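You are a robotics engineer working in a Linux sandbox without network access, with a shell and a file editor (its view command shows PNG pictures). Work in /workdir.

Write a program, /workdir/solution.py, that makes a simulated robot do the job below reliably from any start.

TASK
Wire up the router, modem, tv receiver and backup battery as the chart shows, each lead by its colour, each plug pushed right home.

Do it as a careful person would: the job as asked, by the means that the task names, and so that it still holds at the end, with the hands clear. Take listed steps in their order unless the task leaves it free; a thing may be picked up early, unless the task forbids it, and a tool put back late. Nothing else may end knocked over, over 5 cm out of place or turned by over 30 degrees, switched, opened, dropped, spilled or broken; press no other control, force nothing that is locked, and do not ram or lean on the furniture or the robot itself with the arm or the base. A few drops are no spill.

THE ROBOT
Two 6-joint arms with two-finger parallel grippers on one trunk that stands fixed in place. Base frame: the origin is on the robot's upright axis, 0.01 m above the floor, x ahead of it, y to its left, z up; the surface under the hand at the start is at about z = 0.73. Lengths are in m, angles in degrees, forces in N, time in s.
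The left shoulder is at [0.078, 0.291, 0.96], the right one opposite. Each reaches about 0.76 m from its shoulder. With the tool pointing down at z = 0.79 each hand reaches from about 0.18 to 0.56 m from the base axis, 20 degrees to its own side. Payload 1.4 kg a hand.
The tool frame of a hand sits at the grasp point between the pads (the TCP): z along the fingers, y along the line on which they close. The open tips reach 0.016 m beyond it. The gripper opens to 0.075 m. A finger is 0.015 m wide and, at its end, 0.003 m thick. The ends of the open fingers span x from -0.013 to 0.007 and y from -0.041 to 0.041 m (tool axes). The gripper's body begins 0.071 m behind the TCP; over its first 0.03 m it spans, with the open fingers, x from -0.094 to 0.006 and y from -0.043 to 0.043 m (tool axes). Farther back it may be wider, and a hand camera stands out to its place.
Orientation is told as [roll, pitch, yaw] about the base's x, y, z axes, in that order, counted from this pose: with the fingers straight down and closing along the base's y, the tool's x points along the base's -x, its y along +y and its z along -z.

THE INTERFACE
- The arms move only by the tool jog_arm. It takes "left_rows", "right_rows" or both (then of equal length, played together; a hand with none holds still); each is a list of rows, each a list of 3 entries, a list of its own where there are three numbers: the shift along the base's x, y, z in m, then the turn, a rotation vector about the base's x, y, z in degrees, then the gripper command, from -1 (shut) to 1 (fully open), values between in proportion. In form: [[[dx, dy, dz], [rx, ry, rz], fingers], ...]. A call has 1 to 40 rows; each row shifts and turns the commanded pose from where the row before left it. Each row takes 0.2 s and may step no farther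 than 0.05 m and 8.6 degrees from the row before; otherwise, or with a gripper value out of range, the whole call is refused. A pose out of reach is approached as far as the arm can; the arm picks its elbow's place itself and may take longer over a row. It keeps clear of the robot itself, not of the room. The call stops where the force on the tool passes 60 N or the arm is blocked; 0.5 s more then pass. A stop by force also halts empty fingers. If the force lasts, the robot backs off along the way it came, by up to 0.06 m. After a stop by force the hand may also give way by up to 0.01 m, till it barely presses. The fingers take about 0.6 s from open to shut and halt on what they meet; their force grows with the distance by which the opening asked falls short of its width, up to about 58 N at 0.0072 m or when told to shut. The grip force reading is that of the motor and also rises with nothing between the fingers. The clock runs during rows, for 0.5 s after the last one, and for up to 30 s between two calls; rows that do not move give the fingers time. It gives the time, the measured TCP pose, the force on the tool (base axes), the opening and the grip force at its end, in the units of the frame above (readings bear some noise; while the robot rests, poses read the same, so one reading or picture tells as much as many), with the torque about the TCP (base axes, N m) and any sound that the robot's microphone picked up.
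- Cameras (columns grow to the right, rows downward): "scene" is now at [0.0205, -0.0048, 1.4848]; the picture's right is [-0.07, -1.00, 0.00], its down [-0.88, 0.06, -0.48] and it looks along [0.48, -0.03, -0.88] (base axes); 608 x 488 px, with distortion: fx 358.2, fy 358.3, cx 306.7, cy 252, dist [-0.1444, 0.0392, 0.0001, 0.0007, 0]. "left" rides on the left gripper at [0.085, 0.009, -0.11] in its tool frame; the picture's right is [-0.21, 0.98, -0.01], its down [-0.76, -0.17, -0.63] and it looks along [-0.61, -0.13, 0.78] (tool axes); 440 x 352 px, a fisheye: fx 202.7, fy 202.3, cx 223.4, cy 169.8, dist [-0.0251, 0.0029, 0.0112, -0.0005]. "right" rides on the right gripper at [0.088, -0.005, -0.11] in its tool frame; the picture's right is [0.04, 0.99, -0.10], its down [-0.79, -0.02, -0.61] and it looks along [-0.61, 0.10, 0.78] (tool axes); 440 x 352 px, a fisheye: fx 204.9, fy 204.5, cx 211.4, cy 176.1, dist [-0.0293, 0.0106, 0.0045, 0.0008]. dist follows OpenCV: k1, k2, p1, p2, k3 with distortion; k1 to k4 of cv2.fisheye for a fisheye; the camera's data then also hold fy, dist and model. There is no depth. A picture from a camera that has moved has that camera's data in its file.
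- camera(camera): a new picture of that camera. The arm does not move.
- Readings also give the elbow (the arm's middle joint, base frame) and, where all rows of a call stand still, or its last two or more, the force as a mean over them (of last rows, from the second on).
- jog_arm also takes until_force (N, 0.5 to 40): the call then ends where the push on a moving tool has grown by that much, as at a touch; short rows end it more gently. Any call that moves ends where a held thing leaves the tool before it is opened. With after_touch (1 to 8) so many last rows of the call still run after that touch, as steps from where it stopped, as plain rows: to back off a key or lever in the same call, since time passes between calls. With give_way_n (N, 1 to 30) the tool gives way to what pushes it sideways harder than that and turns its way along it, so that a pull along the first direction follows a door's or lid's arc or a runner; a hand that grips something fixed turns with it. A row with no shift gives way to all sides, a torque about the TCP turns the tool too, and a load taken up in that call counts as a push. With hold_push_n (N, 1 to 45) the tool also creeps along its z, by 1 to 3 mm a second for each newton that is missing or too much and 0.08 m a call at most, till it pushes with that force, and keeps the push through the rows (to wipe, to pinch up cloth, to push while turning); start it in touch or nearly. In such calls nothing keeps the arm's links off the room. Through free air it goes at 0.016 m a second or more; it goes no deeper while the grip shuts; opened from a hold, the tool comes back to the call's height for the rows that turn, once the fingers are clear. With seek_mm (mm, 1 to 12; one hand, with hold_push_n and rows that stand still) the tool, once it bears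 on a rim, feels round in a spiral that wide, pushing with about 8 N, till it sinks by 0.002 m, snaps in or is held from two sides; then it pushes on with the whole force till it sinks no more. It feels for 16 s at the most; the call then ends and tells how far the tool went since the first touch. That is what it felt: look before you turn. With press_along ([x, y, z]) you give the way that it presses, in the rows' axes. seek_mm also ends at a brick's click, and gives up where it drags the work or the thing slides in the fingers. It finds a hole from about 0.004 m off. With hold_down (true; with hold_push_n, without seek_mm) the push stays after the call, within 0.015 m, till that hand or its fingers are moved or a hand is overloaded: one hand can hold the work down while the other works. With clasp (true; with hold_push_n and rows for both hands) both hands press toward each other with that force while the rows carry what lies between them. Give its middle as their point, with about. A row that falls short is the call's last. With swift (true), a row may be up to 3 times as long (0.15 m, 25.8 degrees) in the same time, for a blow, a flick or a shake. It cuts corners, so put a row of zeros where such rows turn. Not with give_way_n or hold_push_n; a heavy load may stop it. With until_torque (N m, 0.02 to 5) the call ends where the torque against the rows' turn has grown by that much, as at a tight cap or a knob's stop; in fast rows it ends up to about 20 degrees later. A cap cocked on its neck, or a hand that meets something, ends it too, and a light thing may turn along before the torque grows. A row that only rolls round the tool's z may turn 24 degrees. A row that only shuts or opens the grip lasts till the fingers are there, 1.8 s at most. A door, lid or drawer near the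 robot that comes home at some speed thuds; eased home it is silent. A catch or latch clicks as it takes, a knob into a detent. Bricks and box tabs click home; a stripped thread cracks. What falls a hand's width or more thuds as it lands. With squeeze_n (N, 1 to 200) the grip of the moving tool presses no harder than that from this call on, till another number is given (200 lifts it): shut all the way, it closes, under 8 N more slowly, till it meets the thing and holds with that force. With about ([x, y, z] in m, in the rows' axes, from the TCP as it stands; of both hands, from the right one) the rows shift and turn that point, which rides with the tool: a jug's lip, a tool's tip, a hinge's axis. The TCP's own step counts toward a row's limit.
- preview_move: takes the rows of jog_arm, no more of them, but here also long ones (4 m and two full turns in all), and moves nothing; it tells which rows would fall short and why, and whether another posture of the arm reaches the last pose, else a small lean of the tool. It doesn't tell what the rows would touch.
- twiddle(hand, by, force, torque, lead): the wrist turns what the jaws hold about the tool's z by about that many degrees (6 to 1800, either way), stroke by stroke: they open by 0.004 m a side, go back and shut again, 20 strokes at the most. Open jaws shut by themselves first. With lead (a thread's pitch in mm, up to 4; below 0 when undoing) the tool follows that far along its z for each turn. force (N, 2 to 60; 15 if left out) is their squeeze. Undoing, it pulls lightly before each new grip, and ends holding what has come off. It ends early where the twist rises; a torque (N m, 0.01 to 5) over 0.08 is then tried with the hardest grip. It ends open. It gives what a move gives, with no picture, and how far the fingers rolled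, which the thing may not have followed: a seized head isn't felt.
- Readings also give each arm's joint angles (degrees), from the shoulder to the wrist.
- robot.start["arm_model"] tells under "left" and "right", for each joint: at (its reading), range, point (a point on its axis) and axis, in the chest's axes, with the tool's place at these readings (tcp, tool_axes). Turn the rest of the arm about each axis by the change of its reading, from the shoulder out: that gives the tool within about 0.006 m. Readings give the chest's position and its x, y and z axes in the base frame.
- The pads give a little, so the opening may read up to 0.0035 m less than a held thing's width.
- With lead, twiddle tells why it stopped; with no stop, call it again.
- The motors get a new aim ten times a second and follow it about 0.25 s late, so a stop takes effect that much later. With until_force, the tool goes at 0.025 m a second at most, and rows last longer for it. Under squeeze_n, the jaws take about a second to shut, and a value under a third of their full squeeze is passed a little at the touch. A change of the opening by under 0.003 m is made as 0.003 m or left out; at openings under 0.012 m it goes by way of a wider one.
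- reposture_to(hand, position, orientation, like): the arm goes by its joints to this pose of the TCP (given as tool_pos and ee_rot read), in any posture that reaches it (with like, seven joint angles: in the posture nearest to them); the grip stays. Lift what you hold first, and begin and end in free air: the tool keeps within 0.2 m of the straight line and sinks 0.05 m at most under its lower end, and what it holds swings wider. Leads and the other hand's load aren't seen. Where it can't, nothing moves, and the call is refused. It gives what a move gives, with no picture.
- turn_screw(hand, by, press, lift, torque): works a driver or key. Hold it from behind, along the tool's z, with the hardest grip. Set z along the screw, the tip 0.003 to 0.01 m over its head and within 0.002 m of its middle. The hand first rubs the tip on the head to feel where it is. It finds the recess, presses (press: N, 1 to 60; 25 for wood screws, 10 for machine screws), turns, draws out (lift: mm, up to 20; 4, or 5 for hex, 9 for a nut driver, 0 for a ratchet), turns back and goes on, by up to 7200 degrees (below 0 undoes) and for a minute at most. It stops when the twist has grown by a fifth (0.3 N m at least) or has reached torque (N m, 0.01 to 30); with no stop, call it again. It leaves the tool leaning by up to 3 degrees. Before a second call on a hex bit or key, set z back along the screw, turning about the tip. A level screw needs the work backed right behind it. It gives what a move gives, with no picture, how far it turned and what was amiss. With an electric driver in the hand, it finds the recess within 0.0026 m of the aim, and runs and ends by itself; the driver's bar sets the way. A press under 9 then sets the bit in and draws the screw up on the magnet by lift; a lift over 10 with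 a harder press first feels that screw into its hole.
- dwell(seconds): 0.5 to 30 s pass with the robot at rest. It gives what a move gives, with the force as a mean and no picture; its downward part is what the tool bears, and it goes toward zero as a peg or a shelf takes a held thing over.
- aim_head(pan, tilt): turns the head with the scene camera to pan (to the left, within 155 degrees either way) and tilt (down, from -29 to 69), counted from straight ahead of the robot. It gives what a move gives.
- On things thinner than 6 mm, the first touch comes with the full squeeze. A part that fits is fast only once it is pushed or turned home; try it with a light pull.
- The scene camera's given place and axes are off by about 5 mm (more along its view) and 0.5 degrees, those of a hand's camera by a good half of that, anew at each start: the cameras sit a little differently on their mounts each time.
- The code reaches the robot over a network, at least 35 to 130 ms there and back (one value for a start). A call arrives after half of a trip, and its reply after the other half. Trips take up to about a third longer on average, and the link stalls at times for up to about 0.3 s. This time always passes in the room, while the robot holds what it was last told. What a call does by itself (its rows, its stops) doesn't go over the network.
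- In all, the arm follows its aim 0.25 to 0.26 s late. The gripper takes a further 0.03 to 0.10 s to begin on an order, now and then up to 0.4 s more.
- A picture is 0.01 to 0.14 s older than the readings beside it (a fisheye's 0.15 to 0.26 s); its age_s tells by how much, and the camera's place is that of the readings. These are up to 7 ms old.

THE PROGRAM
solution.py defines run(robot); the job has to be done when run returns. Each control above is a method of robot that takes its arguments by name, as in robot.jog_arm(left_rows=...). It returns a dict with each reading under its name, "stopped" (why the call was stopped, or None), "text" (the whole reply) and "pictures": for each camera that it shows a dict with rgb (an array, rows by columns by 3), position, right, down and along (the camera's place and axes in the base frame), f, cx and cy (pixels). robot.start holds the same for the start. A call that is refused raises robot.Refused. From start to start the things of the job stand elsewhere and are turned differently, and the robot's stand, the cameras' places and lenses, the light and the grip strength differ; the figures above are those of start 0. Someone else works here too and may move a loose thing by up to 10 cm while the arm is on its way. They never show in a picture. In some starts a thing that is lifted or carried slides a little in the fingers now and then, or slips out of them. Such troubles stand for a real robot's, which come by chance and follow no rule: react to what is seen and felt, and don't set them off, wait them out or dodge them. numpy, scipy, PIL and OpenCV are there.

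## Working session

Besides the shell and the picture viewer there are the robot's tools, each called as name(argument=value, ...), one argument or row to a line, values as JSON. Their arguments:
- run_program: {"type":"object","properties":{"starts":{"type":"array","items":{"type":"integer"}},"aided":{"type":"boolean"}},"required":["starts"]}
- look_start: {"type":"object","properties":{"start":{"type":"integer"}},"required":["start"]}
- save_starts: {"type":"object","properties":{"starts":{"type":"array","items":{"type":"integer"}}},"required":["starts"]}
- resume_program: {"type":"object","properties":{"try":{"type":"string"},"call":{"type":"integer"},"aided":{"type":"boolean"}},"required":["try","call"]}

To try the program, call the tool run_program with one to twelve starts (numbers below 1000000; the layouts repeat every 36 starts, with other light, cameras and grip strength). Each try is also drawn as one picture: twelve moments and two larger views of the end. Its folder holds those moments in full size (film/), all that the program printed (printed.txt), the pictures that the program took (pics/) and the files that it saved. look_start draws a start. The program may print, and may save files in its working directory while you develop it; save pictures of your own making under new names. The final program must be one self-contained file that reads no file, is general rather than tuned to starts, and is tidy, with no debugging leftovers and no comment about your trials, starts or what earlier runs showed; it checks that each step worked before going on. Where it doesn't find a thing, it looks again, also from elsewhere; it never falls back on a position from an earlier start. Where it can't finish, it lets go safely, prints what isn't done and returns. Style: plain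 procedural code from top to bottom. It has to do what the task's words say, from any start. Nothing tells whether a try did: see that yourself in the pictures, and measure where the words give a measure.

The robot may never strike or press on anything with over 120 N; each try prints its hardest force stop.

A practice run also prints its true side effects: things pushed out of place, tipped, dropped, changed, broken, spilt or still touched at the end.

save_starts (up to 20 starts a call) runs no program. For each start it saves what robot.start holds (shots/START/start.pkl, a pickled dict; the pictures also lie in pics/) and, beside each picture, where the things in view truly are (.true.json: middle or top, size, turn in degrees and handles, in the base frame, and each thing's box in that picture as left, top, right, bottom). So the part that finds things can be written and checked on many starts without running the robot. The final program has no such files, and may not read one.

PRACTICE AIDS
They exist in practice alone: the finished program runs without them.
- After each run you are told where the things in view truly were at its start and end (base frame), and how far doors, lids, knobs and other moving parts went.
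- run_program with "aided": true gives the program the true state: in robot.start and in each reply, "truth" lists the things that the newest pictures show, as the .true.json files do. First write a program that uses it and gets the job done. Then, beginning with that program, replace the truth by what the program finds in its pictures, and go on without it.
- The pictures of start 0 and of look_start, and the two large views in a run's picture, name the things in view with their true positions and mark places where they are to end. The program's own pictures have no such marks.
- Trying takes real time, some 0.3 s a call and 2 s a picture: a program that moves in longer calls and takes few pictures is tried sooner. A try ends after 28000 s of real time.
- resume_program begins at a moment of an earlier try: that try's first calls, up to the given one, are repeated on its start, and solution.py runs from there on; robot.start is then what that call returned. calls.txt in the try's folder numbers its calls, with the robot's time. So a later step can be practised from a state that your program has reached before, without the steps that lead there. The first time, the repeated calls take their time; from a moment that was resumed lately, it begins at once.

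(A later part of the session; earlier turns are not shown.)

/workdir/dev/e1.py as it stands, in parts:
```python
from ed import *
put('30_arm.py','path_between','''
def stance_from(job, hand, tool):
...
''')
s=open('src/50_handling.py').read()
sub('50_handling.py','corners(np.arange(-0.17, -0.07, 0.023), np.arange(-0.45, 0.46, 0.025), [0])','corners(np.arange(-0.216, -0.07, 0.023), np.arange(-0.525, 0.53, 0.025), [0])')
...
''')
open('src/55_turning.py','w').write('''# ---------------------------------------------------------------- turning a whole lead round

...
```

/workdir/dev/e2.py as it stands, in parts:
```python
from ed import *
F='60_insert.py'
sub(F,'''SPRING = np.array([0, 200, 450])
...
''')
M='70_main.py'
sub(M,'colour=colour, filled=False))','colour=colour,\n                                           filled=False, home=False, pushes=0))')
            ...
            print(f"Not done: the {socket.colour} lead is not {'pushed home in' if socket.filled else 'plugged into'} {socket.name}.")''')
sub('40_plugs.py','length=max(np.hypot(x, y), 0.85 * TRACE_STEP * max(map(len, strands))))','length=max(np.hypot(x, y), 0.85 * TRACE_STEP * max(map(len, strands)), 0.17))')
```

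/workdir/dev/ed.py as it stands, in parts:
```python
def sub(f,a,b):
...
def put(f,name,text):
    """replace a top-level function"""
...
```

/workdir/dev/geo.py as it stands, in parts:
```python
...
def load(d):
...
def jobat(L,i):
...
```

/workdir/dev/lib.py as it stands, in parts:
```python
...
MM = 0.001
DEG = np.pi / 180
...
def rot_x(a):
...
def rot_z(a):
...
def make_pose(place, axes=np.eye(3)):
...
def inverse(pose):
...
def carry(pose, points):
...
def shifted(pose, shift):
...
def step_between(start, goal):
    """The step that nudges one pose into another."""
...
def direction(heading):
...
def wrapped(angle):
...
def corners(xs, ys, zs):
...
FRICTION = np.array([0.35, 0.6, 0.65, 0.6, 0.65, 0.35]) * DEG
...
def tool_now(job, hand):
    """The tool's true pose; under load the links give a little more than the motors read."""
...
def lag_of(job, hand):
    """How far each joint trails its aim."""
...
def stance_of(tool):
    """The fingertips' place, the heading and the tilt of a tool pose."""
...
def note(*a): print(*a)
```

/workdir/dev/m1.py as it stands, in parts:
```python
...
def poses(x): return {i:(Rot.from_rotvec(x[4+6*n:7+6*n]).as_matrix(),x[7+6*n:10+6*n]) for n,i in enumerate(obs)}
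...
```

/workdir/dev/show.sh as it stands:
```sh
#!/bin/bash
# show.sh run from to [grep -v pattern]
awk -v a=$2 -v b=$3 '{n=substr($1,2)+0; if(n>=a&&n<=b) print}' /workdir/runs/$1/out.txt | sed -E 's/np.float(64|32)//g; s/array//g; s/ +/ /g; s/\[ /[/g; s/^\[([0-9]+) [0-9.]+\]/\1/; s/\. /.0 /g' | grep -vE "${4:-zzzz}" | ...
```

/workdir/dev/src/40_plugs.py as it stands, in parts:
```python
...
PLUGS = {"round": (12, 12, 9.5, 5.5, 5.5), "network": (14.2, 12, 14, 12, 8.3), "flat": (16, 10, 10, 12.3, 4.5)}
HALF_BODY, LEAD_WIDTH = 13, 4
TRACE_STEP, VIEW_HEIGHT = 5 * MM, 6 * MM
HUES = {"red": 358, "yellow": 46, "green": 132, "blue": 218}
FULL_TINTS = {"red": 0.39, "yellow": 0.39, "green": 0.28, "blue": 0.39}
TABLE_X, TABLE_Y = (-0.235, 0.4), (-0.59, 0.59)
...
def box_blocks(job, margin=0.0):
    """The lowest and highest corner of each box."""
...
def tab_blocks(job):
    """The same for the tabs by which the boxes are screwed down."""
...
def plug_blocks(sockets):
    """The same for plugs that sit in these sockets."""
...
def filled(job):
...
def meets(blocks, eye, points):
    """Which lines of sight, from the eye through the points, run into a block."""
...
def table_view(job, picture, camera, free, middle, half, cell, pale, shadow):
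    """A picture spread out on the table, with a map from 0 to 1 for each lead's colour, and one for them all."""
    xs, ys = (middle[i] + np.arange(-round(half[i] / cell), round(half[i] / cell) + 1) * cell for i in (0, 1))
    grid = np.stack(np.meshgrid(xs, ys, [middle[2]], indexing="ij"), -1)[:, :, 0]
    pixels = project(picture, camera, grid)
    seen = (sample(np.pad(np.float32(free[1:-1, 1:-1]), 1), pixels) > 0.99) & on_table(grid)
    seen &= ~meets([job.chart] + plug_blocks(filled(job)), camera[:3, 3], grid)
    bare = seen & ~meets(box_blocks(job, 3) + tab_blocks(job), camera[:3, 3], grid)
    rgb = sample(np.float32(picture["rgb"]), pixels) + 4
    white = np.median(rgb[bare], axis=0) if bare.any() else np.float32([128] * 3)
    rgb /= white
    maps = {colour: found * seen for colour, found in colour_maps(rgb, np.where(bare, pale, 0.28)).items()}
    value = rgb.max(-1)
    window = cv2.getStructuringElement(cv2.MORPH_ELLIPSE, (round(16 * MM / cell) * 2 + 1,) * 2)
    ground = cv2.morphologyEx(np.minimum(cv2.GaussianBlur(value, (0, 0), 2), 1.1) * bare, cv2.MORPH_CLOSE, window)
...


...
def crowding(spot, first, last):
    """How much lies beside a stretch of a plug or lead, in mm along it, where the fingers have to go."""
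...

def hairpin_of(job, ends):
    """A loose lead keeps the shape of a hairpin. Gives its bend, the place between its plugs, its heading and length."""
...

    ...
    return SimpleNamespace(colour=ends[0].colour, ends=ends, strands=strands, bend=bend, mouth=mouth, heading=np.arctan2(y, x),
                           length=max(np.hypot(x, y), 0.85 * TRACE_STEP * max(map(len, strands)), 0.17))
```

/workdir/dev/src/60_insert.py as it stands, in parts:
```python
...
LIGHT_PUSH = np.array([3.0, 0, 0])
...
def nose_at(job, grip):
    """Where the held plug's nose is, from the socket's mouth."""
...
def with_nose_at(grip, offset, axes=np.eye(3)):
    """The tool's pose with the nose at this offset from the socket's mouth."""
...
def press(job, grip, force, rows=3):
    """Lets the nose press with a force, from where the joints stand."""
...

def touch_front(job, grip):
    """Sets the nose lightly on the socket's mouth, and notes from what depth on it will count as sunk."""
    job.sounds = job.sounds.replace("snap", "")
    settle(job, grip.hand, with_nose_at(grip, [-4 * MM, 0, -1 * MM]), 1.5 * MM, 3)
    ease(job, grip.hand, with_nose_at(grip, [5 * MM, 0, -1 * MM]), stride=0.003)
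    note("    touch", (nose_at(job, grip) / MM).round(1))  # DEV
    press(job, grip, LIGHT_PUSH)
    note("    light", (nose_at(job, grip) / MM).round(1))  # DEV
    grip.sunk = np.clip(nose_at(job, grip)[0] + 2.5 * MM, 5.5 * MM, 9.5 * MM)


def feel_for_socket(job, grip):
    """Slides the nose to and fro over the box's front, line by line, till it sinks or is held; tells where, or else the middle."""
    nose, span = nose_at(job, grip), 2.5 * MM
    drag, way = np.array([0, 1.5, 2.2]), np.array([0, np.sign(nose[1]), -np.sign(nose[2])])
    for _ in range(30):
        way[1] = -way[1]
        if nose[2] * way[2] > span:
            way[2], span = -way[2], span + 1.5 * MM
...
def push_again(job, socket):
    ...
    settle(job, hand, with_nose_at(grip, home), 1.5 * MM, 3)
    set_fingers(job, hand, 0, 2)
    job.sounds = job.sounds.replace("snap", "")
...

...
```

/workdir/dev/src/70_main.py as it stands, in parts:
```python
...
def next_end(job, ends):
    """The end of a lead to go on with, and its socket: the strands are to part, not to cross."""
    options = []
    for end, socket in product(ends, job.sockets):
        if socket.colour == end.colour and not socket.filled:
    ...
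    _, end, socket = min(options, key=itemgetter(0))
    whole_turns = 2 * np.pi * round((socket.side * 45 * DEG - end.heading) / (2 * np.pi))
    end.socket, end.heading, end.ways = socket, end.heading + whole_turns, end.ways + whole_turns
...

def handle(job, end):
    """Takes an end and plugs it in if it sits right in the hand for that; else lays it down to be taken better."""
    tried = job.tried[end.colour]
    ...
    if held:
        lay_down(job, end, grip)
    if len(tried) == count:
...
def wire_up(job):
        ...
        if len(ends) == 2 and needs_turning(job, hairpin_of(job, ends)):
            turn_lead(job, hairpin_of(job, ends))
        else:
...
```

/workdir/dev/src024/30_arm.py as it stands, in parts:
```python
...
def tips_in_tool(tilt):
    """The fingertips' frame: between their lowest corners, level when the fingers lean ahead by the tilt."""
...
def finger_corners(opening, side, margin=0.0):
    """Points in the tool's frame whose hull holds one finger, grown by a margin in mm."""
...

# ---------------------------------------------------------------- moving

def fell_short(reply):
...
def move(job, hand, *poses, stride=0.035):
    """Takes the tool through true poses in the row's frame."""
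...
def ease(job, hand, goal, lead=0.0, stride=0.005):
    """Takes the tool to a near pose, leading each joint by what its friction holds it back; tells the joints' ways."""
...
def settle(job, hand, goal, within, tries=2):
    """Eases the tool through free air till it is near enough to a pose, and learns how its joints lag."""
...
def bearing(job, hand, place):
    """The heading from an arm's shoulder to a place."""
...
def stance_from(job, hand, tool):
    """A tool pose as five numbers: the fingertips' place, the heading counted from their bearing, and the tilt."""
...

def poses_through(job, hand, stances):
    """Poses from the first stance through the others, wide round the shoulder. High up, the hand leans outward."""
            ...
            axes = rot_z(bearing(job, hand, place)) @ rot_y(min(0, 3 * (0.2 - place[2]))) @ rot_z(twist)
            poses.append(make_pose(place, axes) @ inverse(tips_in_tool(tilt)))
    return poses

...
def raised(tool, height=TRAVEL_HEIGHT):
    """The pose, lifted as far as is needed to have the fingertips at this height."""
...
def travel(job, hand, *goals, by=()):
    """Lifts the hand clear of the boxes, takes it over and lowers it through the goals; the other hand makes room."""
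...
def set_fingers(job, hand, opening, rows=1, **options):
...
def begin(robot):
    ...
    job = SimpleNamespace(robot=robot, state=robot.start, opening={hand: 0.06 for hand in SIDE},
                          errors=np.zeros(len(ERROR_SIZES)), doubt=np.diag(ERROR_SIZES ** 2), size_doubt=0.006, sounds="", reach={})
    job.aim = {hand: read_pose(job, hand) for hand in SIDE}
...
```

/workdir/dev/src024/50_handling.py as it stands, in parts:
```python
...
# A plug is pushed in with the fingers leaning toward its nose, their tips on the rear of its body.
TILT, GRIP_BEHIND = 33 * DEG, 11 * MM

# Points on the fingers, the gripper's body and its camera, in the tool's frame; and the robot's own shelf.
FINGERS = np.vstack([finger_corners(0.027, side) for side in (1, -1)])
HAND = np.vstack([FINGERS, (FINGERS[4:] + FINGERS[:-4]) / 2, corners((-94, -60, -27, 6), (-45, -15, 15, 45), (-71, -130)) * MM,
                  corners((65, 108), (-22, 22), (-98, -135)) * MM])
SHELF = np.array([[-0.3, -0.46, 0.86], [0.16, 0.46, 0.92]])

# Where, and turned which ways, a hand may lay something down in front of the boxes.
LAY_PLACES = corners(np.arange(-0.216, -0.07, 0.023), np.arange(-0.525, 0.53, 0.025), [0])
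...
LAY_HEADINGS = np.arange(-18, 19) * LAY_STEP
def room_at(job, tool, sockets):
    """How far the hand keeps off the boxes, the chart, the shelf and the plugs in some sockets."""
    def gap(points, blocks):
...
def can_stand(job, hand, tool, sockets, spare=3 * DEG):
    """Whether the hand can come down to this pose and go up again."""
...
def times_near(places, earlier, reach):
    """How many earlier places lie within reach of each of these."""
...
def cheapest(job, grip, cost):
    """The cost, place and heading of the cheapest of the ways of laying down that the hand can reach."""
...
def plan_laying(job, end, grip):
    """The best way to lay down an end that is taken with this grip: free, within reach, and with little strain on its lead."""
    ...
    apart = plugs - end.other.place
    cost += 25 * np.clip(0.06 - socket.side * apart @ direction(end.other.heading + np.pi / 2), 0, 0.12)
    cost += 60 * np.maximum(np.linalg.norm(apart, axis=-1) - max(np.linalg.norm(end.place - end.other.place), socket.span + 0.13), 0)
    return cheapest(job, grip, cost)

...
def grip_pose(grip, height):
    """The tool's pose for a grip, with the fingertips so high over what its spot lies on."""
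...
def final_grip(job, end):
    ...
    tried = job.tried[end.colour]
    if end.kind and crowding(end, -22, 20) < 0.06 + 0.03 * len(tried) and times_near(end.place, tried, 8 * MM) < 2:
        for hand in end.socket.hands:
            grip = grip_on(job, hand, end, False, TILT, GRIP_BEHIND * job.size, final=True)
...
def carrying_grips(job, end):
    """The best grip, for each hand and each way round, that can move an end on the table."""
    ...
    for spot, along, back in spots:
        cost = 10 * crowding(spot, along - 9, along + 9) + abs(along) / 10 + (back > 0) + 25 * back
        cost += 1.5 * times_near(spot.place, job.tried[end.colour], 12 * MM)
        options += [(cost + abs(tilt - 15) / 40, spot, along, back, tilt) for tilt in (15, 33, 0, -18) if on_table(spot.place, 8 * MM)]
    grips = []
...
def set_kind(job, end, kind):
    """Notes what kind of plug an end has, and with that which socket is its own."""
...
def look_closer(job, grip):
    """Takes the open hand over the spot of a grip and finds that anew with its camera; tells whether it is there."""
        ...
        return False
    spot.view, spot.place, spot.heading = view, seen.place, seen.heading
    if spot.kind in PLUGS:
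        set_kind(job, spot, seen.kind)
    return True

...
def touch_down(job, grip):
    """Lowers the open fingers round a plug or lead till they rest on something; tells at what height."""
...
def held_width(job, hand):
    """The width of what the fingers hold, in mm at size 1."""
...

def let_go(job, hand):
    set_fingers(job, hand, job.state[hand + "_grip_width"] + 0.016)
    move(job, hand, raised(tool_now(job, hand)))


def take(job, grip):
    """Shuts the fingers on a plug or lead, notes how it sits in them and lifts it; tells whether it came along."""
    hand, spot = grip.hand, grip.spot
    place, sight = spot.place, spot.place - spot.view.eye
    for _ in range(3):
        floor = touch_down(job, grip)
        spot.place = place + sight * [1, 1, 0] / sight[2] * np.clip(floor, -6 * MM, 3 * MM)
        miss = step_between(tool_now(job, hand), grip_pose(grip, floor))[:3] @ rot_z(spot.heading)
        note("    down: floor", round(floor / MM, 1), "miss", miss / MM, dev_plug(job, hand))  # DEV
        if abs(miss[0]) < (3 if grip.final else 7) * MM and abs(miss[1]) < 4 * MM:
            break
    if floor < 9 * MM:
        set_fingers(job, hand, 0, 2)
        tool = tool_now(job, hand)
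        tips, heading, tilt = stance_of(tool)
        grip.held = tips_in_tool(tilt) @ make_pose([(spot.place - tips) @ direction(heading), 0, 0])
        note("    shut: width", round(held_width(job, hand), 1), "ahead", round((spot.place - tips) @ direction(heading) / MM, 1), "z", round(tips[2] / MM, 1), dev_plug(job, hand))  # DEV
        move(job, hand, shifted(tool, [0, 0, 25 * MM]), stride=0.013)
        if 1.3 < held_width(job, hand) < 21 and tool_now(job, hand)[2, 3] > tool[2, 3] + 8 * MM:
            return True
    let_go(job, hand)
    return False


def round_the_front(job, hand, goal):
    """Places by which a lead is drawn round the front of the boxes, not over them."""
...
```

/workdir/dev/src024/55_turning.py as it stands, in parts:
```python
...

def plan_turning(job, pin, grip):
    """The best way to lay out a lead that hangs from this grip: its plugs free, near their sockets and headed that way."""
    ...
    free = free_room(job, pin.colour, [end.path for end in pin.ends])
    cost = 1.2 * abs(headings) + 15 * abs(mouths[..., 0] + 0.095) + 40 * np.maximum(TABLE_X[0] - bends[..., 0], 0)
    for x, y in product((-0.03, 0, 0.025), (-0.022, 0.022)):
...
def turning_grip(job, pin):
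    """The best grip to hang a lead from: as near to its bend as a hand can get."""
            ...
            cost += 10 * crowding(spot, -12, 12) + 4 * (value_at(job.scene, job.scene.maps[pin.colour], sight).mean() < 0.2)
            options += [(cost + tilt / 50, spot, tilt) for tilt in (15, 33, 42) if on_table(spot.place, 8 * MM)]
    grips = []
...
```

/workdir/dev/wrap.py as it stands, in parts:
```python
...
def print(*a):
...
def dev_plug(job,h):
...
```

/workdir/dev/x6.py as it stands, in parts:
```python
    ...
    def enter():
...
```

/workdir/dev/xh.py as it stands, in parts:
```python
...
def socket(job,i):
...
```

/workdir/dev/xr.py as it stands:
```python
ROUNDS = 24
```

resume_program(
  try="025_start42",
  call=176,
  aided=true,
)

```text
start 42: the program ran to its end; ended at 558 s after 171 calls; force stops 0; side effects: none; picture: runs/029_start42/film.png
truly, at the start (base frame, m): blue lead middle [0.454, 0.482, 0.734]; blue network plug middle [0.348, 0.512, 0.737], turned 58.0 degrees; blue network plug middle [0.375, 0.553, 0.737], turned 66.0 degrees; red lead middle [0.574, 0.387, 0.757]; red round plug middle [0.423, 0.337, 0.737], turned 125.0 degrees; red flat plug middle [0.456, 0.413, 0.736], turned 84.0 degrees; green lead middle [0.439, 0.108, 0.734]; green round plug middle [0.35, 0.173, 0.737], turned 45.0 degrees; green round plug middle [0.383, 0.205, 0.737], turned 40.0 degrees; black lead middle [0.714, -0.311, 0.734]; black round plug middle [0.62, -0.321, 0.737], turned 72.0 degrees; black round plug middle [0.605, -0.281, 0.737], turned 83.0 degrees; yellow lead middle [0.648, -0.184, 0.734]; yellow network plug middle [0.507, -0.234, 0.737], turned 123.0 degrees; yellow network plug middle [0.485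, -0.2, 0.737], turned 122.0 degrees
truly, at the end (base frame, m): blue lead middle [0.454, 0.482, 0.734]; blue network plug middle [0.348, 0.512, 0.737], turned 58.0 degrees; blue network plug middle [0.375, 0.553, 0.737], turned 66.0 degrees; red lead middle [0.382, 0.214, 0.751]; red round plug middle [0.501, 0.389, 0.759], turned -83.0 degrees; red flat plug middle [0.517, 0.092, 0.758], turned -88.0 degrees; green lead middle [0.415, 0.111, 0.749]; green round plug middle [0.514, 0.166, 0.758], turned -88.0 degrees; green round plug middle [0.52, 0.045, 0.758], turned -90.0 degrees; black lead middle [0.674, -0.308, 0.734]; black round plug middle [0.564, -0.329, 0.737], turned 95.0 degrees; black round plug middle [0.578, -0.293, 0.737], turned 98.0 degrees; yellow lead middle [0.632, -0.204, 0.734]; yellow network plug middle [0.48, -0.289, 0.737], turned 124.0 degrees; yellow network plug middle [0.483, -0.201, 0.737], turned 126.0 degrees; wiring chart middle [0.796, 0.114, 0.868], turned -76.0 degrees
```

```bash
cd /workdir/dev; ./show.sh 029_start42 0 999 see
```

```text
8 yellow 0 200 0.0 0.0 40.3 [[0.648, -0.184, 0.734]]
18 yellow 0 20 0.0024 0.0024 23.2 [[0.642, -0.188, 0.751]]
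29 yellow 0.001 200 0.0 0.0 41.1 [[0.643, -0.19, 0.759]]
39 yellow 0 200 0.0014 0.001 55.0 [[0.64, -0.192, 0.753]]
50 yellow 0 20 0.002 0.002 30.9 [[0.637, -0.192, 0.755]]
61 yellow 0.001 200 0.0 0.0 43.7 [[0.635, -0.199, 0.757]]
72 yellow 0 30 0.0 0.0 35.1 [[0.634, -0.205, 0.759]]
83 yellow 0 12 0.001 0.001 46.1 [[0.631, -0.206, 0.759]]
93 black 0 200 0.0017 0.0017 55.3 [[0.702, -0.298, 0.76]]
103 black 0 20 0.0024 0.0024 17.3 [[0.699, -0.299, 0.762]]
114 black 0.001 200 0.0 0.0 40.5 [[0.696, -0.31, 0.761]]
125 black 0 200 0.0014 0.0014 55.1 [[0.692, -0.307, 0.759]]
136 black 0 20 0.002 0.002 22.8 [[0.687, -0.302, 0.758]]
147 black 0.001 200 0.0014 0.0014 55.4 [[0.682, -0.303, 0.759]]
158 black 0 30 0.0024 0.0024 26.1 [[0.674, -0.303, 0.757]]
168 black 0 12 0.0034 0.0034 9.6 [[0.668, -0.305, 0.759]]
```

```bash
cd /workdir/dev; export OMP_NUM_THREADS=1; rm /tmp/m.png; python3 hs.py 025_start42 46 106 124 151 247-380; ./show.sh 025_start42 300 380 'down|NEXT' | sed -E 's/ F\[[^]]*\]//; s/ T\[[^]]*\]//' | cut -c1-70 | awk '{$1="";printf "%s;",$0} /laid/{print ""}'
```

```text
 grip ('left', (-3, 15, 0.0, (0.0))); see network [-110.8 97.0 ] -147 score 0.81 crowd 0.08; shut: width 18.2 ahead 4.9 z 1.0 w16.3 -39.0 74; lay at [-101.0 225.] from 213 to 80 cost 0.9; laid w16.0 -171.0 75;
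 grip ('left', (0, 15, 0.03, (1.8))); see lead [-115.0 186.3] 88 score 0.98 crowd 0.19; shut: width 6.0 ahead 3.9 z 1.0 w4.8 -3.0 90; lay at [-78.0 325.] from 82 to 20 cost 2.0; laid w4.8 -22.0 91;
 grip ('left', 'FINAL'); see network [-39.3 338.8] 24 score 0.8 crowd 0.0; shut: width 12.1 ahead 9.3 z 1.3 w10.5 -149.0 83; lay at [-78.0 325.] from 24 to 20 cost 2.0; laid w10.5 -150.0 83;
 grip ('left', 'FINAL'); see network [-75.2 320.8] 15 score 0.76 crowd 0.0; shut: width 12.1 ahead 8.8 z 1.9 w10.5 -27.0 91; lay at [-101.0 150.] from 15 to -70 cost 2.4; laid w10.5 64.0 90;
 grip ('left', 'FINAL'); see network [-108.3 190.3] 36 score 0.73 crowd 0.0; shut: width 12.1 ahead 7.5 z 2.1 w10.5 -54.0 90; lay at [-101.0 225.] from 36 to 50 cost 1.8; laid w10.5 -49.0 89;
 grip ('left', 'FINAL'); see network [-95.3 205.0 ] 58 score 0.75 crowd 0.0; shut: width 12.1 ahead 9.4 z 1.2 w10.5 -34.0 90; lay at [-101.0 350.] from 58 to 100 cost 3.2; laid w10.5 -61.0 82;
 TURN black [60.0 -434.] 175 L 171 ('right', -3, 42, 62);
```

View /tmp/m.png

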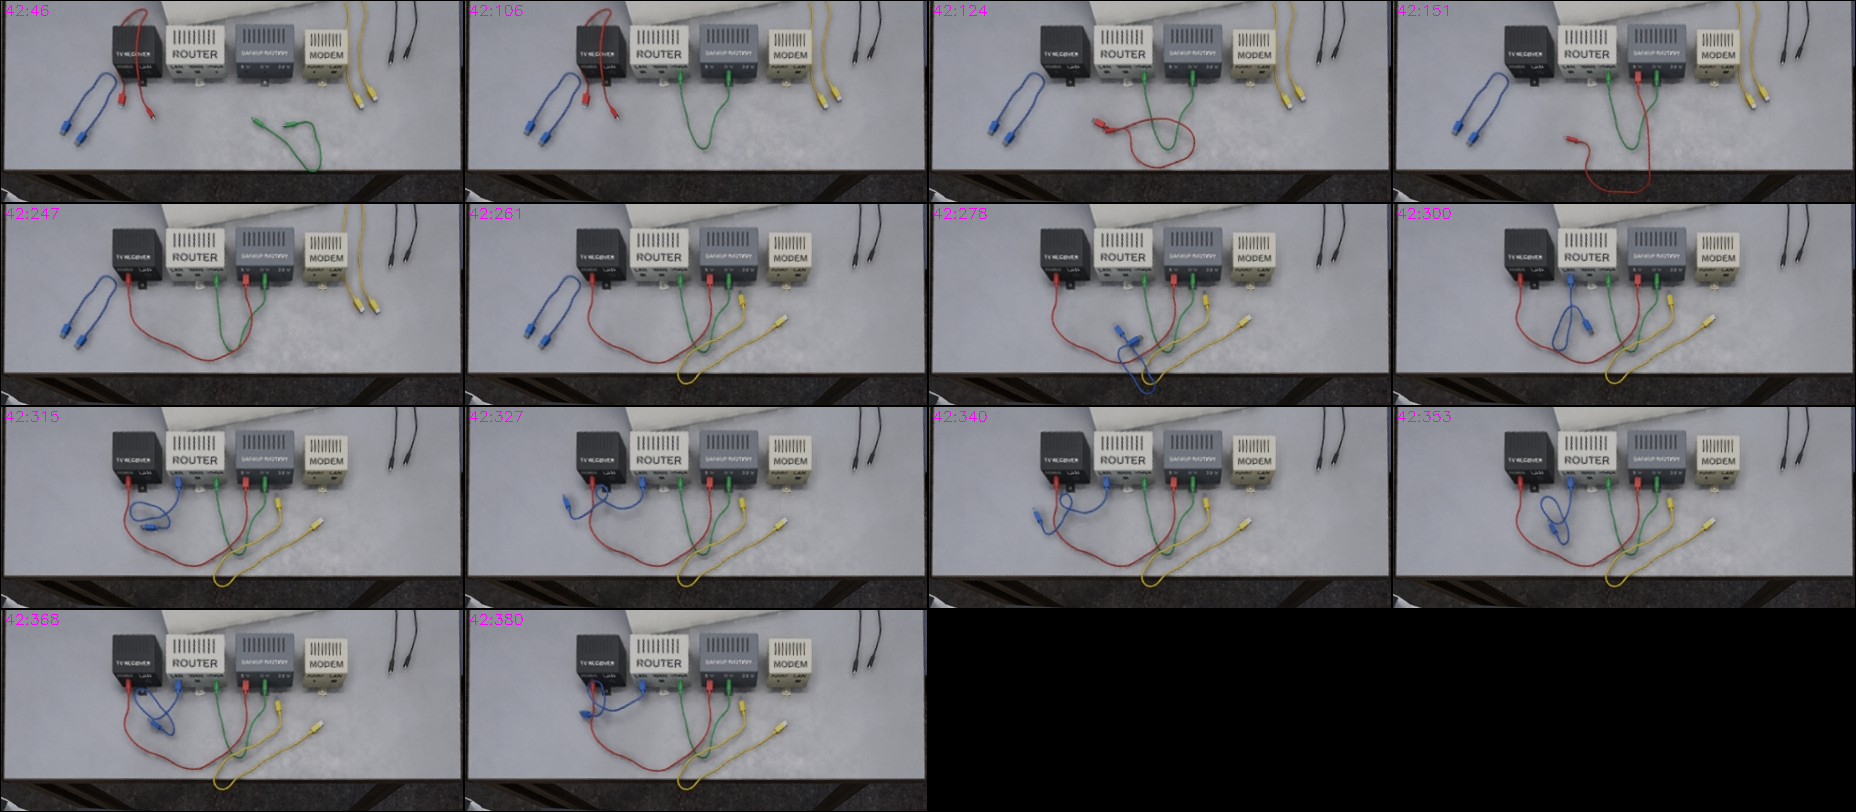

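```bash
cd /workdir/dev; export OMP_NUM_THREADS=1; W=100 ./show.sh 025_start37 160 186 | sed -E 's/ T\[.*//'; python3 - <<'EOF'
from lib import *
from geo import *
np.set_printoptions(precision=2)
L=load('025_start37');j=jobat(L,166);print(j.bias['left']/FRICTION,j.friction['left']/FRICTION)
for i in list(range(165,171))+list(range(178,186)):
    e=L[i]
    if e[0]!='jog_arm': continue
    j.state=e[2];j.aim=L[i+1][3]['aim'];print(i,e[4].split('/')[-4:-2],stance_of(tool_now(j,'left'))[0]/MM,lag_of(j,'left')/FRICTION)
EOF
```

```text
162 down: floor 1.0 miss [-0.47 -0.21 0.0 ] F[3.0 -3.9 -12.3] w23.0
163 shut: width 11.5 ahead 6.6 z 0.8 F[2.7 -2.7 -11.0 ] w9.7
166 sight [-0.83 -0.83 0.72 0.13 0.95 -0.08] nose [-11.71 -0.05 6.04] F[4.2 -0.1 -9.3] w9.7
168 touch [-0.9 -0.0 -4.3]
169 light [-1.0 -0.9 -4.7]
170 push 6 0 0 [-1.4 0.7 -4.9 0.3 0.9 0.1] 11 F[9.5 0.5 -5.4] w9.7
171 push 10 0 0 [-1.9 0.6 -5.5 0.4 0.8 0.0 ] 17 F[13.3 -0.8 -3.9] w9.7
172 push 13 -4 0 [-2.3 0.1 -6.4 0.4 -2.8 -0.3] 22 F[17.5 -0.7 -3.5] w9.7
173 push 15 0 3 [-2.4 0.9 -6.3 0.3 0.1 2.8] 22 F[16.1 -0.1 0.5] w9.7
174 push 16 3 0 [-2.4 1.0 -6.0 -0.0 3.0 0.1] 24 F[16.9 -1.4 1.0 ] w9.7
175 push 17 0 -3 [-2.3 1.1 -6.1 0.6 1.1 -3.0 ] 29 F[20.2 -2.4 -0.4] w9.7
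176 push 18 -3 0 [-2.9 0.1 -6.5 0.1 -1.9 -0.4] 30 F[22.2 -2.1 -2.0 ] w9.7
177 STOPPED left stopped in row 1 (left hand): the arm was blocked; the commanded pose is now the me
180 sight [1.08 -1.67 -0.65 -0.12 0.6 -0.17] nose [-17.15 1.72 -10.92] F[-6.6 -0.3 9.1] w9.7
184 touch [-1.8 0.9 -4.6]
185 light [-2.0 1.4 -4.9]
186 feel [-2.3 -0.9 -5.1] [-1.5 2.2]
[ 0.    0.06 -0.25  0.04  0.07  0.16] [0.67 1.29 0.67 0.7  0.78 0.86]
165 ['travel', 'move'] [-36.05 258.18  27.19] [-0.25  2.47  0.27 -2.11  0.68  1.05]
167 ['settle', 'ease'] [-29.28 258.38  20.99] [ 0.33  1.6  -1.14  0.71  0.79  0.98]
168 ['touch_front', 'ease'] [-25.62 258.14  17.86] [ 0.85  1.38 -1.37 -0.68  0.06 -0.65]
169 ['touch_front', 'press'] [-25.76 257.25  17.53] [ 0.95 -0.74 -1.49 -6.97  0.64 -0.4 ]
170 ['push', 'ease'] [-26.04 258.73  17.14] [  0.97  -0.43  -2.66 -17.77   3.38   0.35]
178 ['back_off', 'ease'] [-24.35 258.09  15.18] [ 0.54  1.25 -1.51  3.85 -0.54  1.08]
179 ['back_off', 'ease'] [-40.29 258.75   9.92] [-0.47 -1.39  0.15  9.14 -1.68 -0.07]
181 ['settle', 'ease'] [-24.61 256.68  17.52] [ 0.45 -1.87 -1.58  3.45 -0.63 -1.23]
182 ['settle', 'ease'] [-24.61 256.83  17.46] [-0.37 -2.13 -1.74  3.84 -0.06 -1.49]
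183 ['settle', 'ease'] [-24.63 256.96  17.42] [-0.31 -2.4  -1.98  4.37 -0.17 -0.42]
184 ['touch_front', 'ease'] [-24.83 257.98  15.93] [ 0.9   1.05 -2.01  0.04 -0.53 -0.68]
185 ['touch_front', 'press'] [-25.04 258.36  15.71] [ 0.32 -1.19 -2.28 -5.75  0.71 -0.27]
```

```bash
cd /workdir/dev; cat > e3.py <<'EOF'
from ed import *
A,P,H,T,I,M='30_arm.py','40_plugs.py','50_handling.py','55_turning.py','60_insert.py','70_main.py'
# ---- wall model
sub(H,'''# Points on the fingers, the gripper's body and its camera, in the tool's frame; and the robot's own shelf.
FINGERS = np.vstack([finger_corners(0.027, side) for side in (1, -1)])
HAND = np.vstack([FINGERS, (FINGERS[4:] + FINGERS[:-4]) / 2, corners((-94, -60, -27, 6), (-45, -15, 15, 45), (-71, -130)) * MM,
                  corners((65, 108), (-22, 22), (-98, -135)) * MM])
SHELF = np.array([[-0.3, -0.46, 0.86], [0.16, 0.46, 0.92]])

''','')
sub(A,'''# ---------------------------------------------------------------- moving
''','''# Points on the fingers, the gripper's body and its camera, in the tool's frame; and the block round the trunk that they may not enter.
FINGERS = np.vstack([finger_corners(0.027, side) for side in (1, -1)])
HAND = np.vstack([FINGERS, (FINGERS[4:] + FINGERS[:-4]) / 2, corners((-94, -60, -27, 6), (-45, -15, 15, 45), (-71, -130)) * MM,
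                  corners((65, 108), (-22, 22), (-98, -135)) * MM])
TRUNK = np.array([[-0.3, -0.45, 0], [0.164, 0.45, 1.02]])


# ---------------------------------------------------------------- moving
''')
sub(H,'[SHELF]','[TRUNK]');sub(H,'the shelf','the trunk')
sub(A,'''            poses.append(make_pose(place, axes) @ inverse(tips_in_tool(tilt)))
''','''            poses.append(clear_of_trunk(job, make_pose(place, axes) @ inverse(tips_in_tool(tilt))))
''')
sub(A,'def poses_through(','''def clear_of_trunk(job, tool):
    """The pose, taken as far ahead as is needed to keep the hand off the trunk."""
    points = abs(carry(job.row @ tool, HAND))
    beside = np.maximum(points - TRUNK[1], 0)[:, 1:].max(1)
    return shifted(tool, job.row[0, :3] * max(0, (TRUNK[1, 0] + 5 * MM - points[:, 0] - 4 * beside).max()))


def poses_through(''')
# ---- views, hairpins
sub(P,'''    seen &= ~meets([job.chart] + plug_blocks(filled(job)), camera[:3, 3], grid)
    bare = seen & ~meets(box_blocks(job, 3) + tab_blocks(job), camera[:3, 3], grid)
''','''    boxes = meets(box_blocks(job, 3) + tab_blocks(job), camera[:3, 3], grid)
    seen &= ~meets(plug_blocks(filled(job)), camera[:3, 3], grid) & (boxes | ~meets([job.chart], camera[:3, 3], grid))
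    bare = seen & ~boxes
''')
sub(P,'''HALF_BODY, LEAD_WIDTH = 13, 4
''','''HALF_BODY, LEAD_WIDTH = 13, 4
HALF_LEADS = {"short": 0.18, "long": 0.275}
''')
sub(P,'def hairpin_of(','''def half_length(job, colour):
    """Half the length of a lead: the long ones are for sockets that lie far apart."""
    return HALF_LEADS["long" if np.ptp([socket.place[1] for socket in job.sockets if socket.colour == colour]) > 0.2 else "short"]


def hairpin_of(''')
sub(P,'length=max(np.hypot(x, y), 0.85 * TRACE_STEP * max(map(len, strands)), 0.17))','length=half_length(job, ends[0].colour))')
# ---- grips
sub(H,'''    if end.kind and crowding(end, -22, 20) < 0.06 + 0.03 * len(tried) and times_near(end.place, tried, 8 * MM) < 2:
''','''    stretch = (-20, 16) if len(tried) < 3 else (-17, -2)
    if end.kind and crowding(end, *stretch) < 0.06 + 0.04 * len(tried) and times_near(end.place, tried, 8 * MM) < 2:
''')
sub(H,'''abs(along) / 10 + (back > 0) + 25 * back
''','''abs(along) / 10 + 25 * back + (back > 0) * (1 + 3 * (len(tried) % 3 == 2))
''')
sub(H,'''        cost += 1.5 * times_near(spot.place, job.tried[end.colour], 12 * MM)
''','''        cost += 1.5 * times_near(spot.place, tried, 12 * MM)
''')
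sub(H,'''    options = []
    for spot, along, back in spots:''','''    options, tried = [], job.tried[end.colour]
    for spot, along, back in spots:''')
sub(H,'''    cost += 25 * np.clip(0.06 - socket.side * apart @ direction(end.other.heading + np.pi / 2), 0, 0.12)
''','''    cost += 25 * np.clip(0.06 - socket.side * apart @ direction(end.other.heading + np.pi / 2), 0, 0.12)
    cost += 8 * end.other.seated * np.maximum(0.6 * socket.span - socket.side * apart[..., 1], 0)
''')
sub(H,'''    spot.view, spot.place, spot.heading = view, seen.place, seen.heading
    if spot.kind in PLUGS:
        set_kind(job, spot, seen.kind)
''','''    planned, spot.view, spot.place, spot.heading = spot.heading, view, seen.place, seen.heading
    if spot.kind in PLUGS:
        set_kind(job, spot, seen.kind)
    elif not can_stand(job, grip.hand, grip_pose(grip, 0), filled(job), 1 * DEG):
        spot.heading = planned
''')
put(H,'take','''
def take(job, grip):
    """Shuts the fingers on a plug or lead, notes how it sits in them and lifts it; tells whether it came along."""
    hand, spot = grip.hand, grip.spot
    place, sight = spot.place, spot.place - spot.view.eye
    for _ in range(3):
        floor = touch_down(job, grip)
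        spot.place = place + sight * [1, 1, 0] / sight[2] * np.clip(floor, -6 * MM, 3 * MM)
        miss = abs(step_between(tool_now(job, hand), grip_pose(grip, floor))[:3] @ rot_z(spot.heading))
        note("    down: floor", round(floor / MM, 1), "miss", miss / MM, dev_plug(job, hand))  # DEV
        if miss[0] < (3 if grip.final else 6 if spot.kind in PLUGS else 14) * MM and miss[1] < 4 * MM:
            break
    if floor < 9 * MM and miss[1] < 7 * MM:
        set_fingers(job, hand, 0, 3, squeeze_n=PLUG_SQUEEZE if spot.kind in PLUGS else LEAD_SQUEEZE)
        tool = tool_now(job, hand)
        tips, heading, tilt = stance_of(tool)
        grip.held = tips_in_tool(tilt) @ make_pose([(spot.place - tips) @ direction(heading), 0, 0])
        note("    shut: width", round(held_width(job, hand), 1), "ahead", round((spot.place - tips) @ direction(heading) / MM, 1), "z", round(tips[2] / MM, 1), dev_plug(job, hand))  # DEV
        ease(job, hand, shifted(tool, [0, 0, 25 * MM]), stride=0.013)
        if job.state[hand + "_grip_width"] > 0.2 * MM and held_width(job, hand) < 21 and tool_now(job, hand)[2, 3] > tool[2, 3] + 10 * MM:
            return True
    let_go(job, hand)
    return False
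''')
sub(H,'''TILT, GRIP_BEHIND = 33 * DEG, 11 * MM
''','''TILT, GRIP_BEHIND = 33 * DEG, 11 * MM
PLUG_SQUEEZE, LEAD_SQUEEZE = 200, 18
''')
put(H,'lay_down','''
def is_on_edge(job, grip):
    """Whether the fingers hold a plug by its broad faces."""
    width, height = PLUGS.get(grip.spot.kind, PLUGS["round"])[:2]
    return height < width and abs(held_width(job, grip.hand) - height) < 1.1


def rolled_over(job, grip, goal):
    """The pose for laying down, with the hand leaning aside so far that a plug held on edge falls flat; each time the other way."""
    plug = goal @ grip.held
    side = (-1) ** job.rolls
    job.rolls += 1
    for lean in np.array([62 * side, -62 * side, 52 * side, -52 * side]) * DEG:
        leaning = plug @ make_pose([0, 0, 14 * MM], rot_x(lean)) @ make_pose([0, 0, -7 * MM]) @ inverse(grip.held)
        if can_stand(job, grip.hand, leaning, filled(job)):
            note("    roll", lean / DEG)  # DEV
            return leaning
    return goal


def lay_down(job, end, grip):
    """Lays a held end flat on a free part of the table."""
    cost, place, heading = plan_laying(job, end, grip)
    note("  lay at", place[:2] / MM, "from", round(end.heading / DEG), "to", round((heading - grip.turned) / DEG), "cost", round(cost, 1))  # DEV
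    upright = make_pose(place, rot_z(heading)) @ inverse(grip.held)
    goal = rolled_over(job, grip, upright) if is_on_edge(job, grip) else upright
    travel(job, grip.hand, shifted(upright, [0, 0, 30 * MM]), *(shifted(goal, [0, 0, z * MM]) for z in (20, 8, 2, -2)),
           by=round_the_front(job, grip.hand, goal))
    note("    laid", dev_plug(job, grip.hand))  # DEV
    let_go(job, grip.hand)
''')
sub(H,'''    move(job, hand, raised(tool_now(job, hand)))
''','''    tool = tool_now(job, hand)
    away = -0.02 * tool[:3, 2] * [1, 1, 0] * abs(tool[2, 1])
    move(job, hand, shifted(tool, away), raised(shifted(tool, away)))
''')
sub(H,'''def let_go(job, hand):
''','''def let_go(job, hand):
    """Opens the fingers and lifts them off; leaning aside, they are first drawn out from under what they held."""
''')
sub(A,'sounds="", reach={})','sounds="", reach={},\n                          rolls=0)')
# ---- turning
sub(T,'40 * np.maximum(TABLE_X[0] - bends[..., 0], 0)','40 * np.maximum(TABLE_X[0] + 0.03 - bends[..., 0], 0)')
sub(T,'''            options += [(cost + tilt / 50''','''            cost += 3 * max(abs(wrapped(spot.heading - pin.heading)) - 25 * DEG, 0)
            options += [(cost + tilt / 50''')
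put(T,'turn_lead','''
def sweep(job, grip, low, high, heading, shares):
    """Stances for a held lead from a low place to a high one, at these shares of the way across and of the way up."""
    places = low + (high - low) * np.array(shares)[:, [0, 0, 1]]
    limits, tilts = np.linspace(135, 105, len(places)) * DEG, np.linspace(grip.tilt, 12 * DEG, len(places))
    return np.c_[places, np.clip([heading - bearing(job, grip.hand, place) for place in places], -limits, limits), tilts]


def swing_over(job, grip, top, landing, place, heading):
    """Peels a held lead off the table up to a top, turns it on the way to a landing, draws it out down to a place and lets go."""
    hand = grip.hand
    up = sweep(job, grip, stance_of(tool_now(job, hand))[0], top, grip.spot.heading + grip.turned, PEELING)
    down = sweep(job, grip, place, landing, heading, DRAWING)[::-1]
    move(job, hand, *poses_through(job, hand, [*up, down[0]]), stride=0.03)
    if not move(job, hand, *poses_through(job, hand, [stance_from(job, hand, tool_now(job, hand)), *down[1:]]), stride=0.025):
        here = stance_from(job, hand, tool_now(job, hand))
        move(job, hand, *poses_through(job, hand, [here, [-0.1, here[1], 0.005, 0.8 * here[3], 10 * DEG]]))
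    let_go(job, hand)


def turn_lead(job, pin):
    """Hangs a lead up by its bend, turns it round in the air and lays it out in front of its sockets."""
    grip = turning_grip(job, pin)
    job.tried[pin.colour].append(grip.spot.place if grip else pin.bend)
    note("TURN", pin.colour, (pin.mouth[:2] / MM).round(), round(pin.heading / DEG), grip and (grip.hand, round(grip.turned), round(grip.tilt / DEG), round(np.linalg.norm(grip.spot.place - pin.bend) / MM)))  # DEV
    if grip and look_closer(job, grip) and take(job, grip):
        cost, place, heading = plan_turning(job, pin, grip)
        ahead = direction(pin.heading + heading - grip.spot.heading - grip.turned)
        height = min(pin.length + 0.7 * abs(pin.length - grip.spot.back) + 0.06, 0.4)
        landing = np.minimum(place + ahead * (height - 0.02) + [0, 0, height], [-0.06, 1, 1])
        note("  out at", landing[:2] / MM, round(np.arctan2(ahead[1], ahead[0]) / DEG), "h", round(height / MM), "cost", round(cost, 1))  # DEV
        swing_over(job, grip, [-0.08, np.clip(pin.mouth[1], -0.45, 0.45), height], landing, place, heading)


def plan_hauling(job, end, grip):
    """The best way to lay a lead aside by this grip, far from the table's edge and as far from its seated end as it reaches."""
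    slack = TRACE_STEP * len(end.path) - grip.back
    goal = [-0.07, end.other.place[1] - end.socket.side * min(0.85 * slack, 0.3), 0]
    cost = 20 * np.linalg.norm(LAY_PLACES - goal, axis=1) + 20 * abs(LAY_PLACES[:, 0])
    cost += 200 * np.maximum(np.linalg.norm(LAY_PLACES - end.other.place, axis=1) - 0.9 * slack, 0)
    return cheapest(job, grip, cost[:, None] + abs(LAY_HEADINGS - grip.spot.heading - grip.turned))


def haul_in(job, end):
    """Gets an end that hangs over the table's edge back onto the table: lifts its lead as high as the seated end allows."""
    grip = min(carrying_grips(job, end), default=None, key=lambda grip: grip.cost + plan_hauling(job, end, grip)[0])
    job.tried[end.colour].append(grip.spot.place if grip else end.place)
    note("  HAUL", grip and (grip.hand, grip.back, plan_hauling(job, end, grip)))  # DEV
    if grip and look_closer(job, grip) and take(job, grip):
        slack = TRACE_STEP * len(end.path) - grip.back
        top = np.array([-0.06, end.other.place[1], min(0.9 * slack, 2 * half_length(job, end.colour) - slack + 0.06)])
        swing_over(job, grip, top, top, *plan_hauling(job, end, grip)[1:])
''')
sub(T,'def plan_turning(','''# Shares of the way across and of the way up. A lead is peeled off in an arc, and drawn out on a slope that keeps it taut.
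PEELING = [(0, 0), (0.03, 0.17), (0.13, 0.4), (0.3, 0.64), (0.5, 0.83), (0.75, 0.95), (1, 1)]
DRAWING = [(0, 0), (0.02, 0.1), (0.2, 0.3), (0.4, 0.5), (0.6, 0.68), (0.8, 0.85), (1, 1)]


def plan_turning(''')
# ---- insertion
put(I,'touch_front','''
def touch_front(job, grip):
    """Sets the nose lightly on the socket's mouth, and notes from what depth on it will count as sunk."""
    job.sounds = job.sounds.replace("snap", "")
    aim = np.zeros(3)
    for _ in range(3):
        settle(job, grip.hand, with_nose_at(grip, aim - [8 * MM, 0, 0]), 2 * MM, 3)
        settle(job, grip.hand, with_nose_at(grip, aim - [2 * MM, 0, 0]), 1 * MM, 1)
        ease(job, grip.hand, with_nose_at(grip, aim + [5 * MM, 0, 0]), stride=0.003)
        note("    touch", (nose_at(job, grip) / MM).round(1))  # DEV
        off = nose_at(job, grip) * [0, 1, 1]
        if np.linalg.norm(off) < 2.8 * MM or "snap" in job.sounds:
            break
        aim -= 0.6 * off
    press(job, grip, LIGHT_PUSH)
    note("    light", (nose_at(job, grip) / MM).round(1))  # DEV
    grip.sunk = np.clip(nose_at(job, grip)[0] + 2.5 * MM, 3.5 * MM, 11 * MM)
''')
sub(I,'set_fingers(job, hand, 0, 2)','set_fingers(job, hand, 0, 3, squeeze_n=PLUG_SQUEEZE)')
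# ---- main
sub(M,'(socket.side * 45 * DEG - end.heading)','(socket.side * 45 * DEG - end.ways[:28].mean() + np.pi)')
sub(M,'''            handle(job, end)
''','''            hangs = end.other.seated and not end.kind and TRACE_STEP * len(end.path) < 2 * half_length(job, colour) - 0.04
            (haul_in if hangs else handle)(job, end)
''')
EOF
python3 e3.py; python3 build.py dev xr.py; cat d9.py | head -30; OMP_NUM_THREADS=1 python3 d9.py 1 6 2>&1 | tail
```

```text
from lib import *
from geo import *
import time,sys
ims=[]
for s in map(int,sys.argv[1:]):
    job,pic=pickle.load(open(f"/tmp/parked{s}.pkl","rb"));job.reach={};job.sockets=list_sockets(job);job.tried={c:[] for c in job.colours}
    v=job.scene=table_view(job,pic,job.head,np.ones(pic['rgb'].shape[:2],bool),[0.02,0,.006],[.26,.6],.002,.06,.2)
    im=np.ascontiguousarray(np.uint8(np.clip(v.rgb*150,0,255))[::-1,::-1]);px=lambda p:np.int32(np.round((v.grid[-1,-1]-p)[...,1::-1]/v.cell)).tolist()
    t=time.time();txt=''
    for c in ('green','red','yellow','blue','black'):
        pin=hairpin_of(job,loose_ends(job,c))
        if not needs_turning(job,pin): v.clutter=v.clutter*(cv2.dilate(v.maps[c],np.ones((7,7)))<.2);continue
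        g=turning_grip(job,pin)
        if g is None: txt+=f' |{c} NONE';continue
        cost,pl,hd=plan_turning(job,pin,g);T=rot_z(hd-g.spot.heading-g.turned);m=pl+T@(pin.bend-g.spot.place+direction(pin.heading)*pin.length)
        txt+=f" |{c[:3]} L{pin.length/MM:.0f} {g.hand[0]}{g.tilt/DEG:.0f} o{np.linalg.norm(g.spot.place-pin.bend)/MM:.0f} c{cost:.1f} H{wrapped(pin.heading+hd-g.spot.heading-g.turned)/DEG:.0f}"
        col={'green':(0,255,0),'red':(255,0,0),'yellow':(255,255,0),'blue':(0,0,255),'black':(0,0,0)}[c]
        cv2.circle(im,px(as_seen(v,g.spot.place)),5,(255,0,255),1);cv2.circle(im,px(as_seen(v,pin.bend)),2,(0,255,255),-1);cv2.arrowedLine(im,px(pl),px(m),col,1,cv2.LINE_AA,0,.1)
        v.clutter=v.clutter*(cv2.dilate(v.maps[c],np.ones((7,7)))<.2)
    print(s,txt,round(time.time()-t));cv2.putText(im,str(s),(280,14),0,.5,(255,0,255));ims.append(im)
ims+=[ims[0]*0]*(-len(ims)%3);save('/tmp/m.png',np.vstack([np.hstack(ims[i:i+3]) for i in range(0,len(ims),3)]))
1  |red L275 l42 o42 c1.8 H-67 |yel L275 r15 o52 c1.8 H69 |blu L180 l15 o35 c1.4 H52 |bla L180 r33 o25 c1.5 H52 15
6  |gre L180 l15 o33 c1.4 H44 |red L275 l33 o101 c1.7 H-66 |yel L275 r42 o78 c2.8 H-66 |blu L180 l15 o32 c1.4 H56 |bla L180 r42 o67 c1.5 H-42 13
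```

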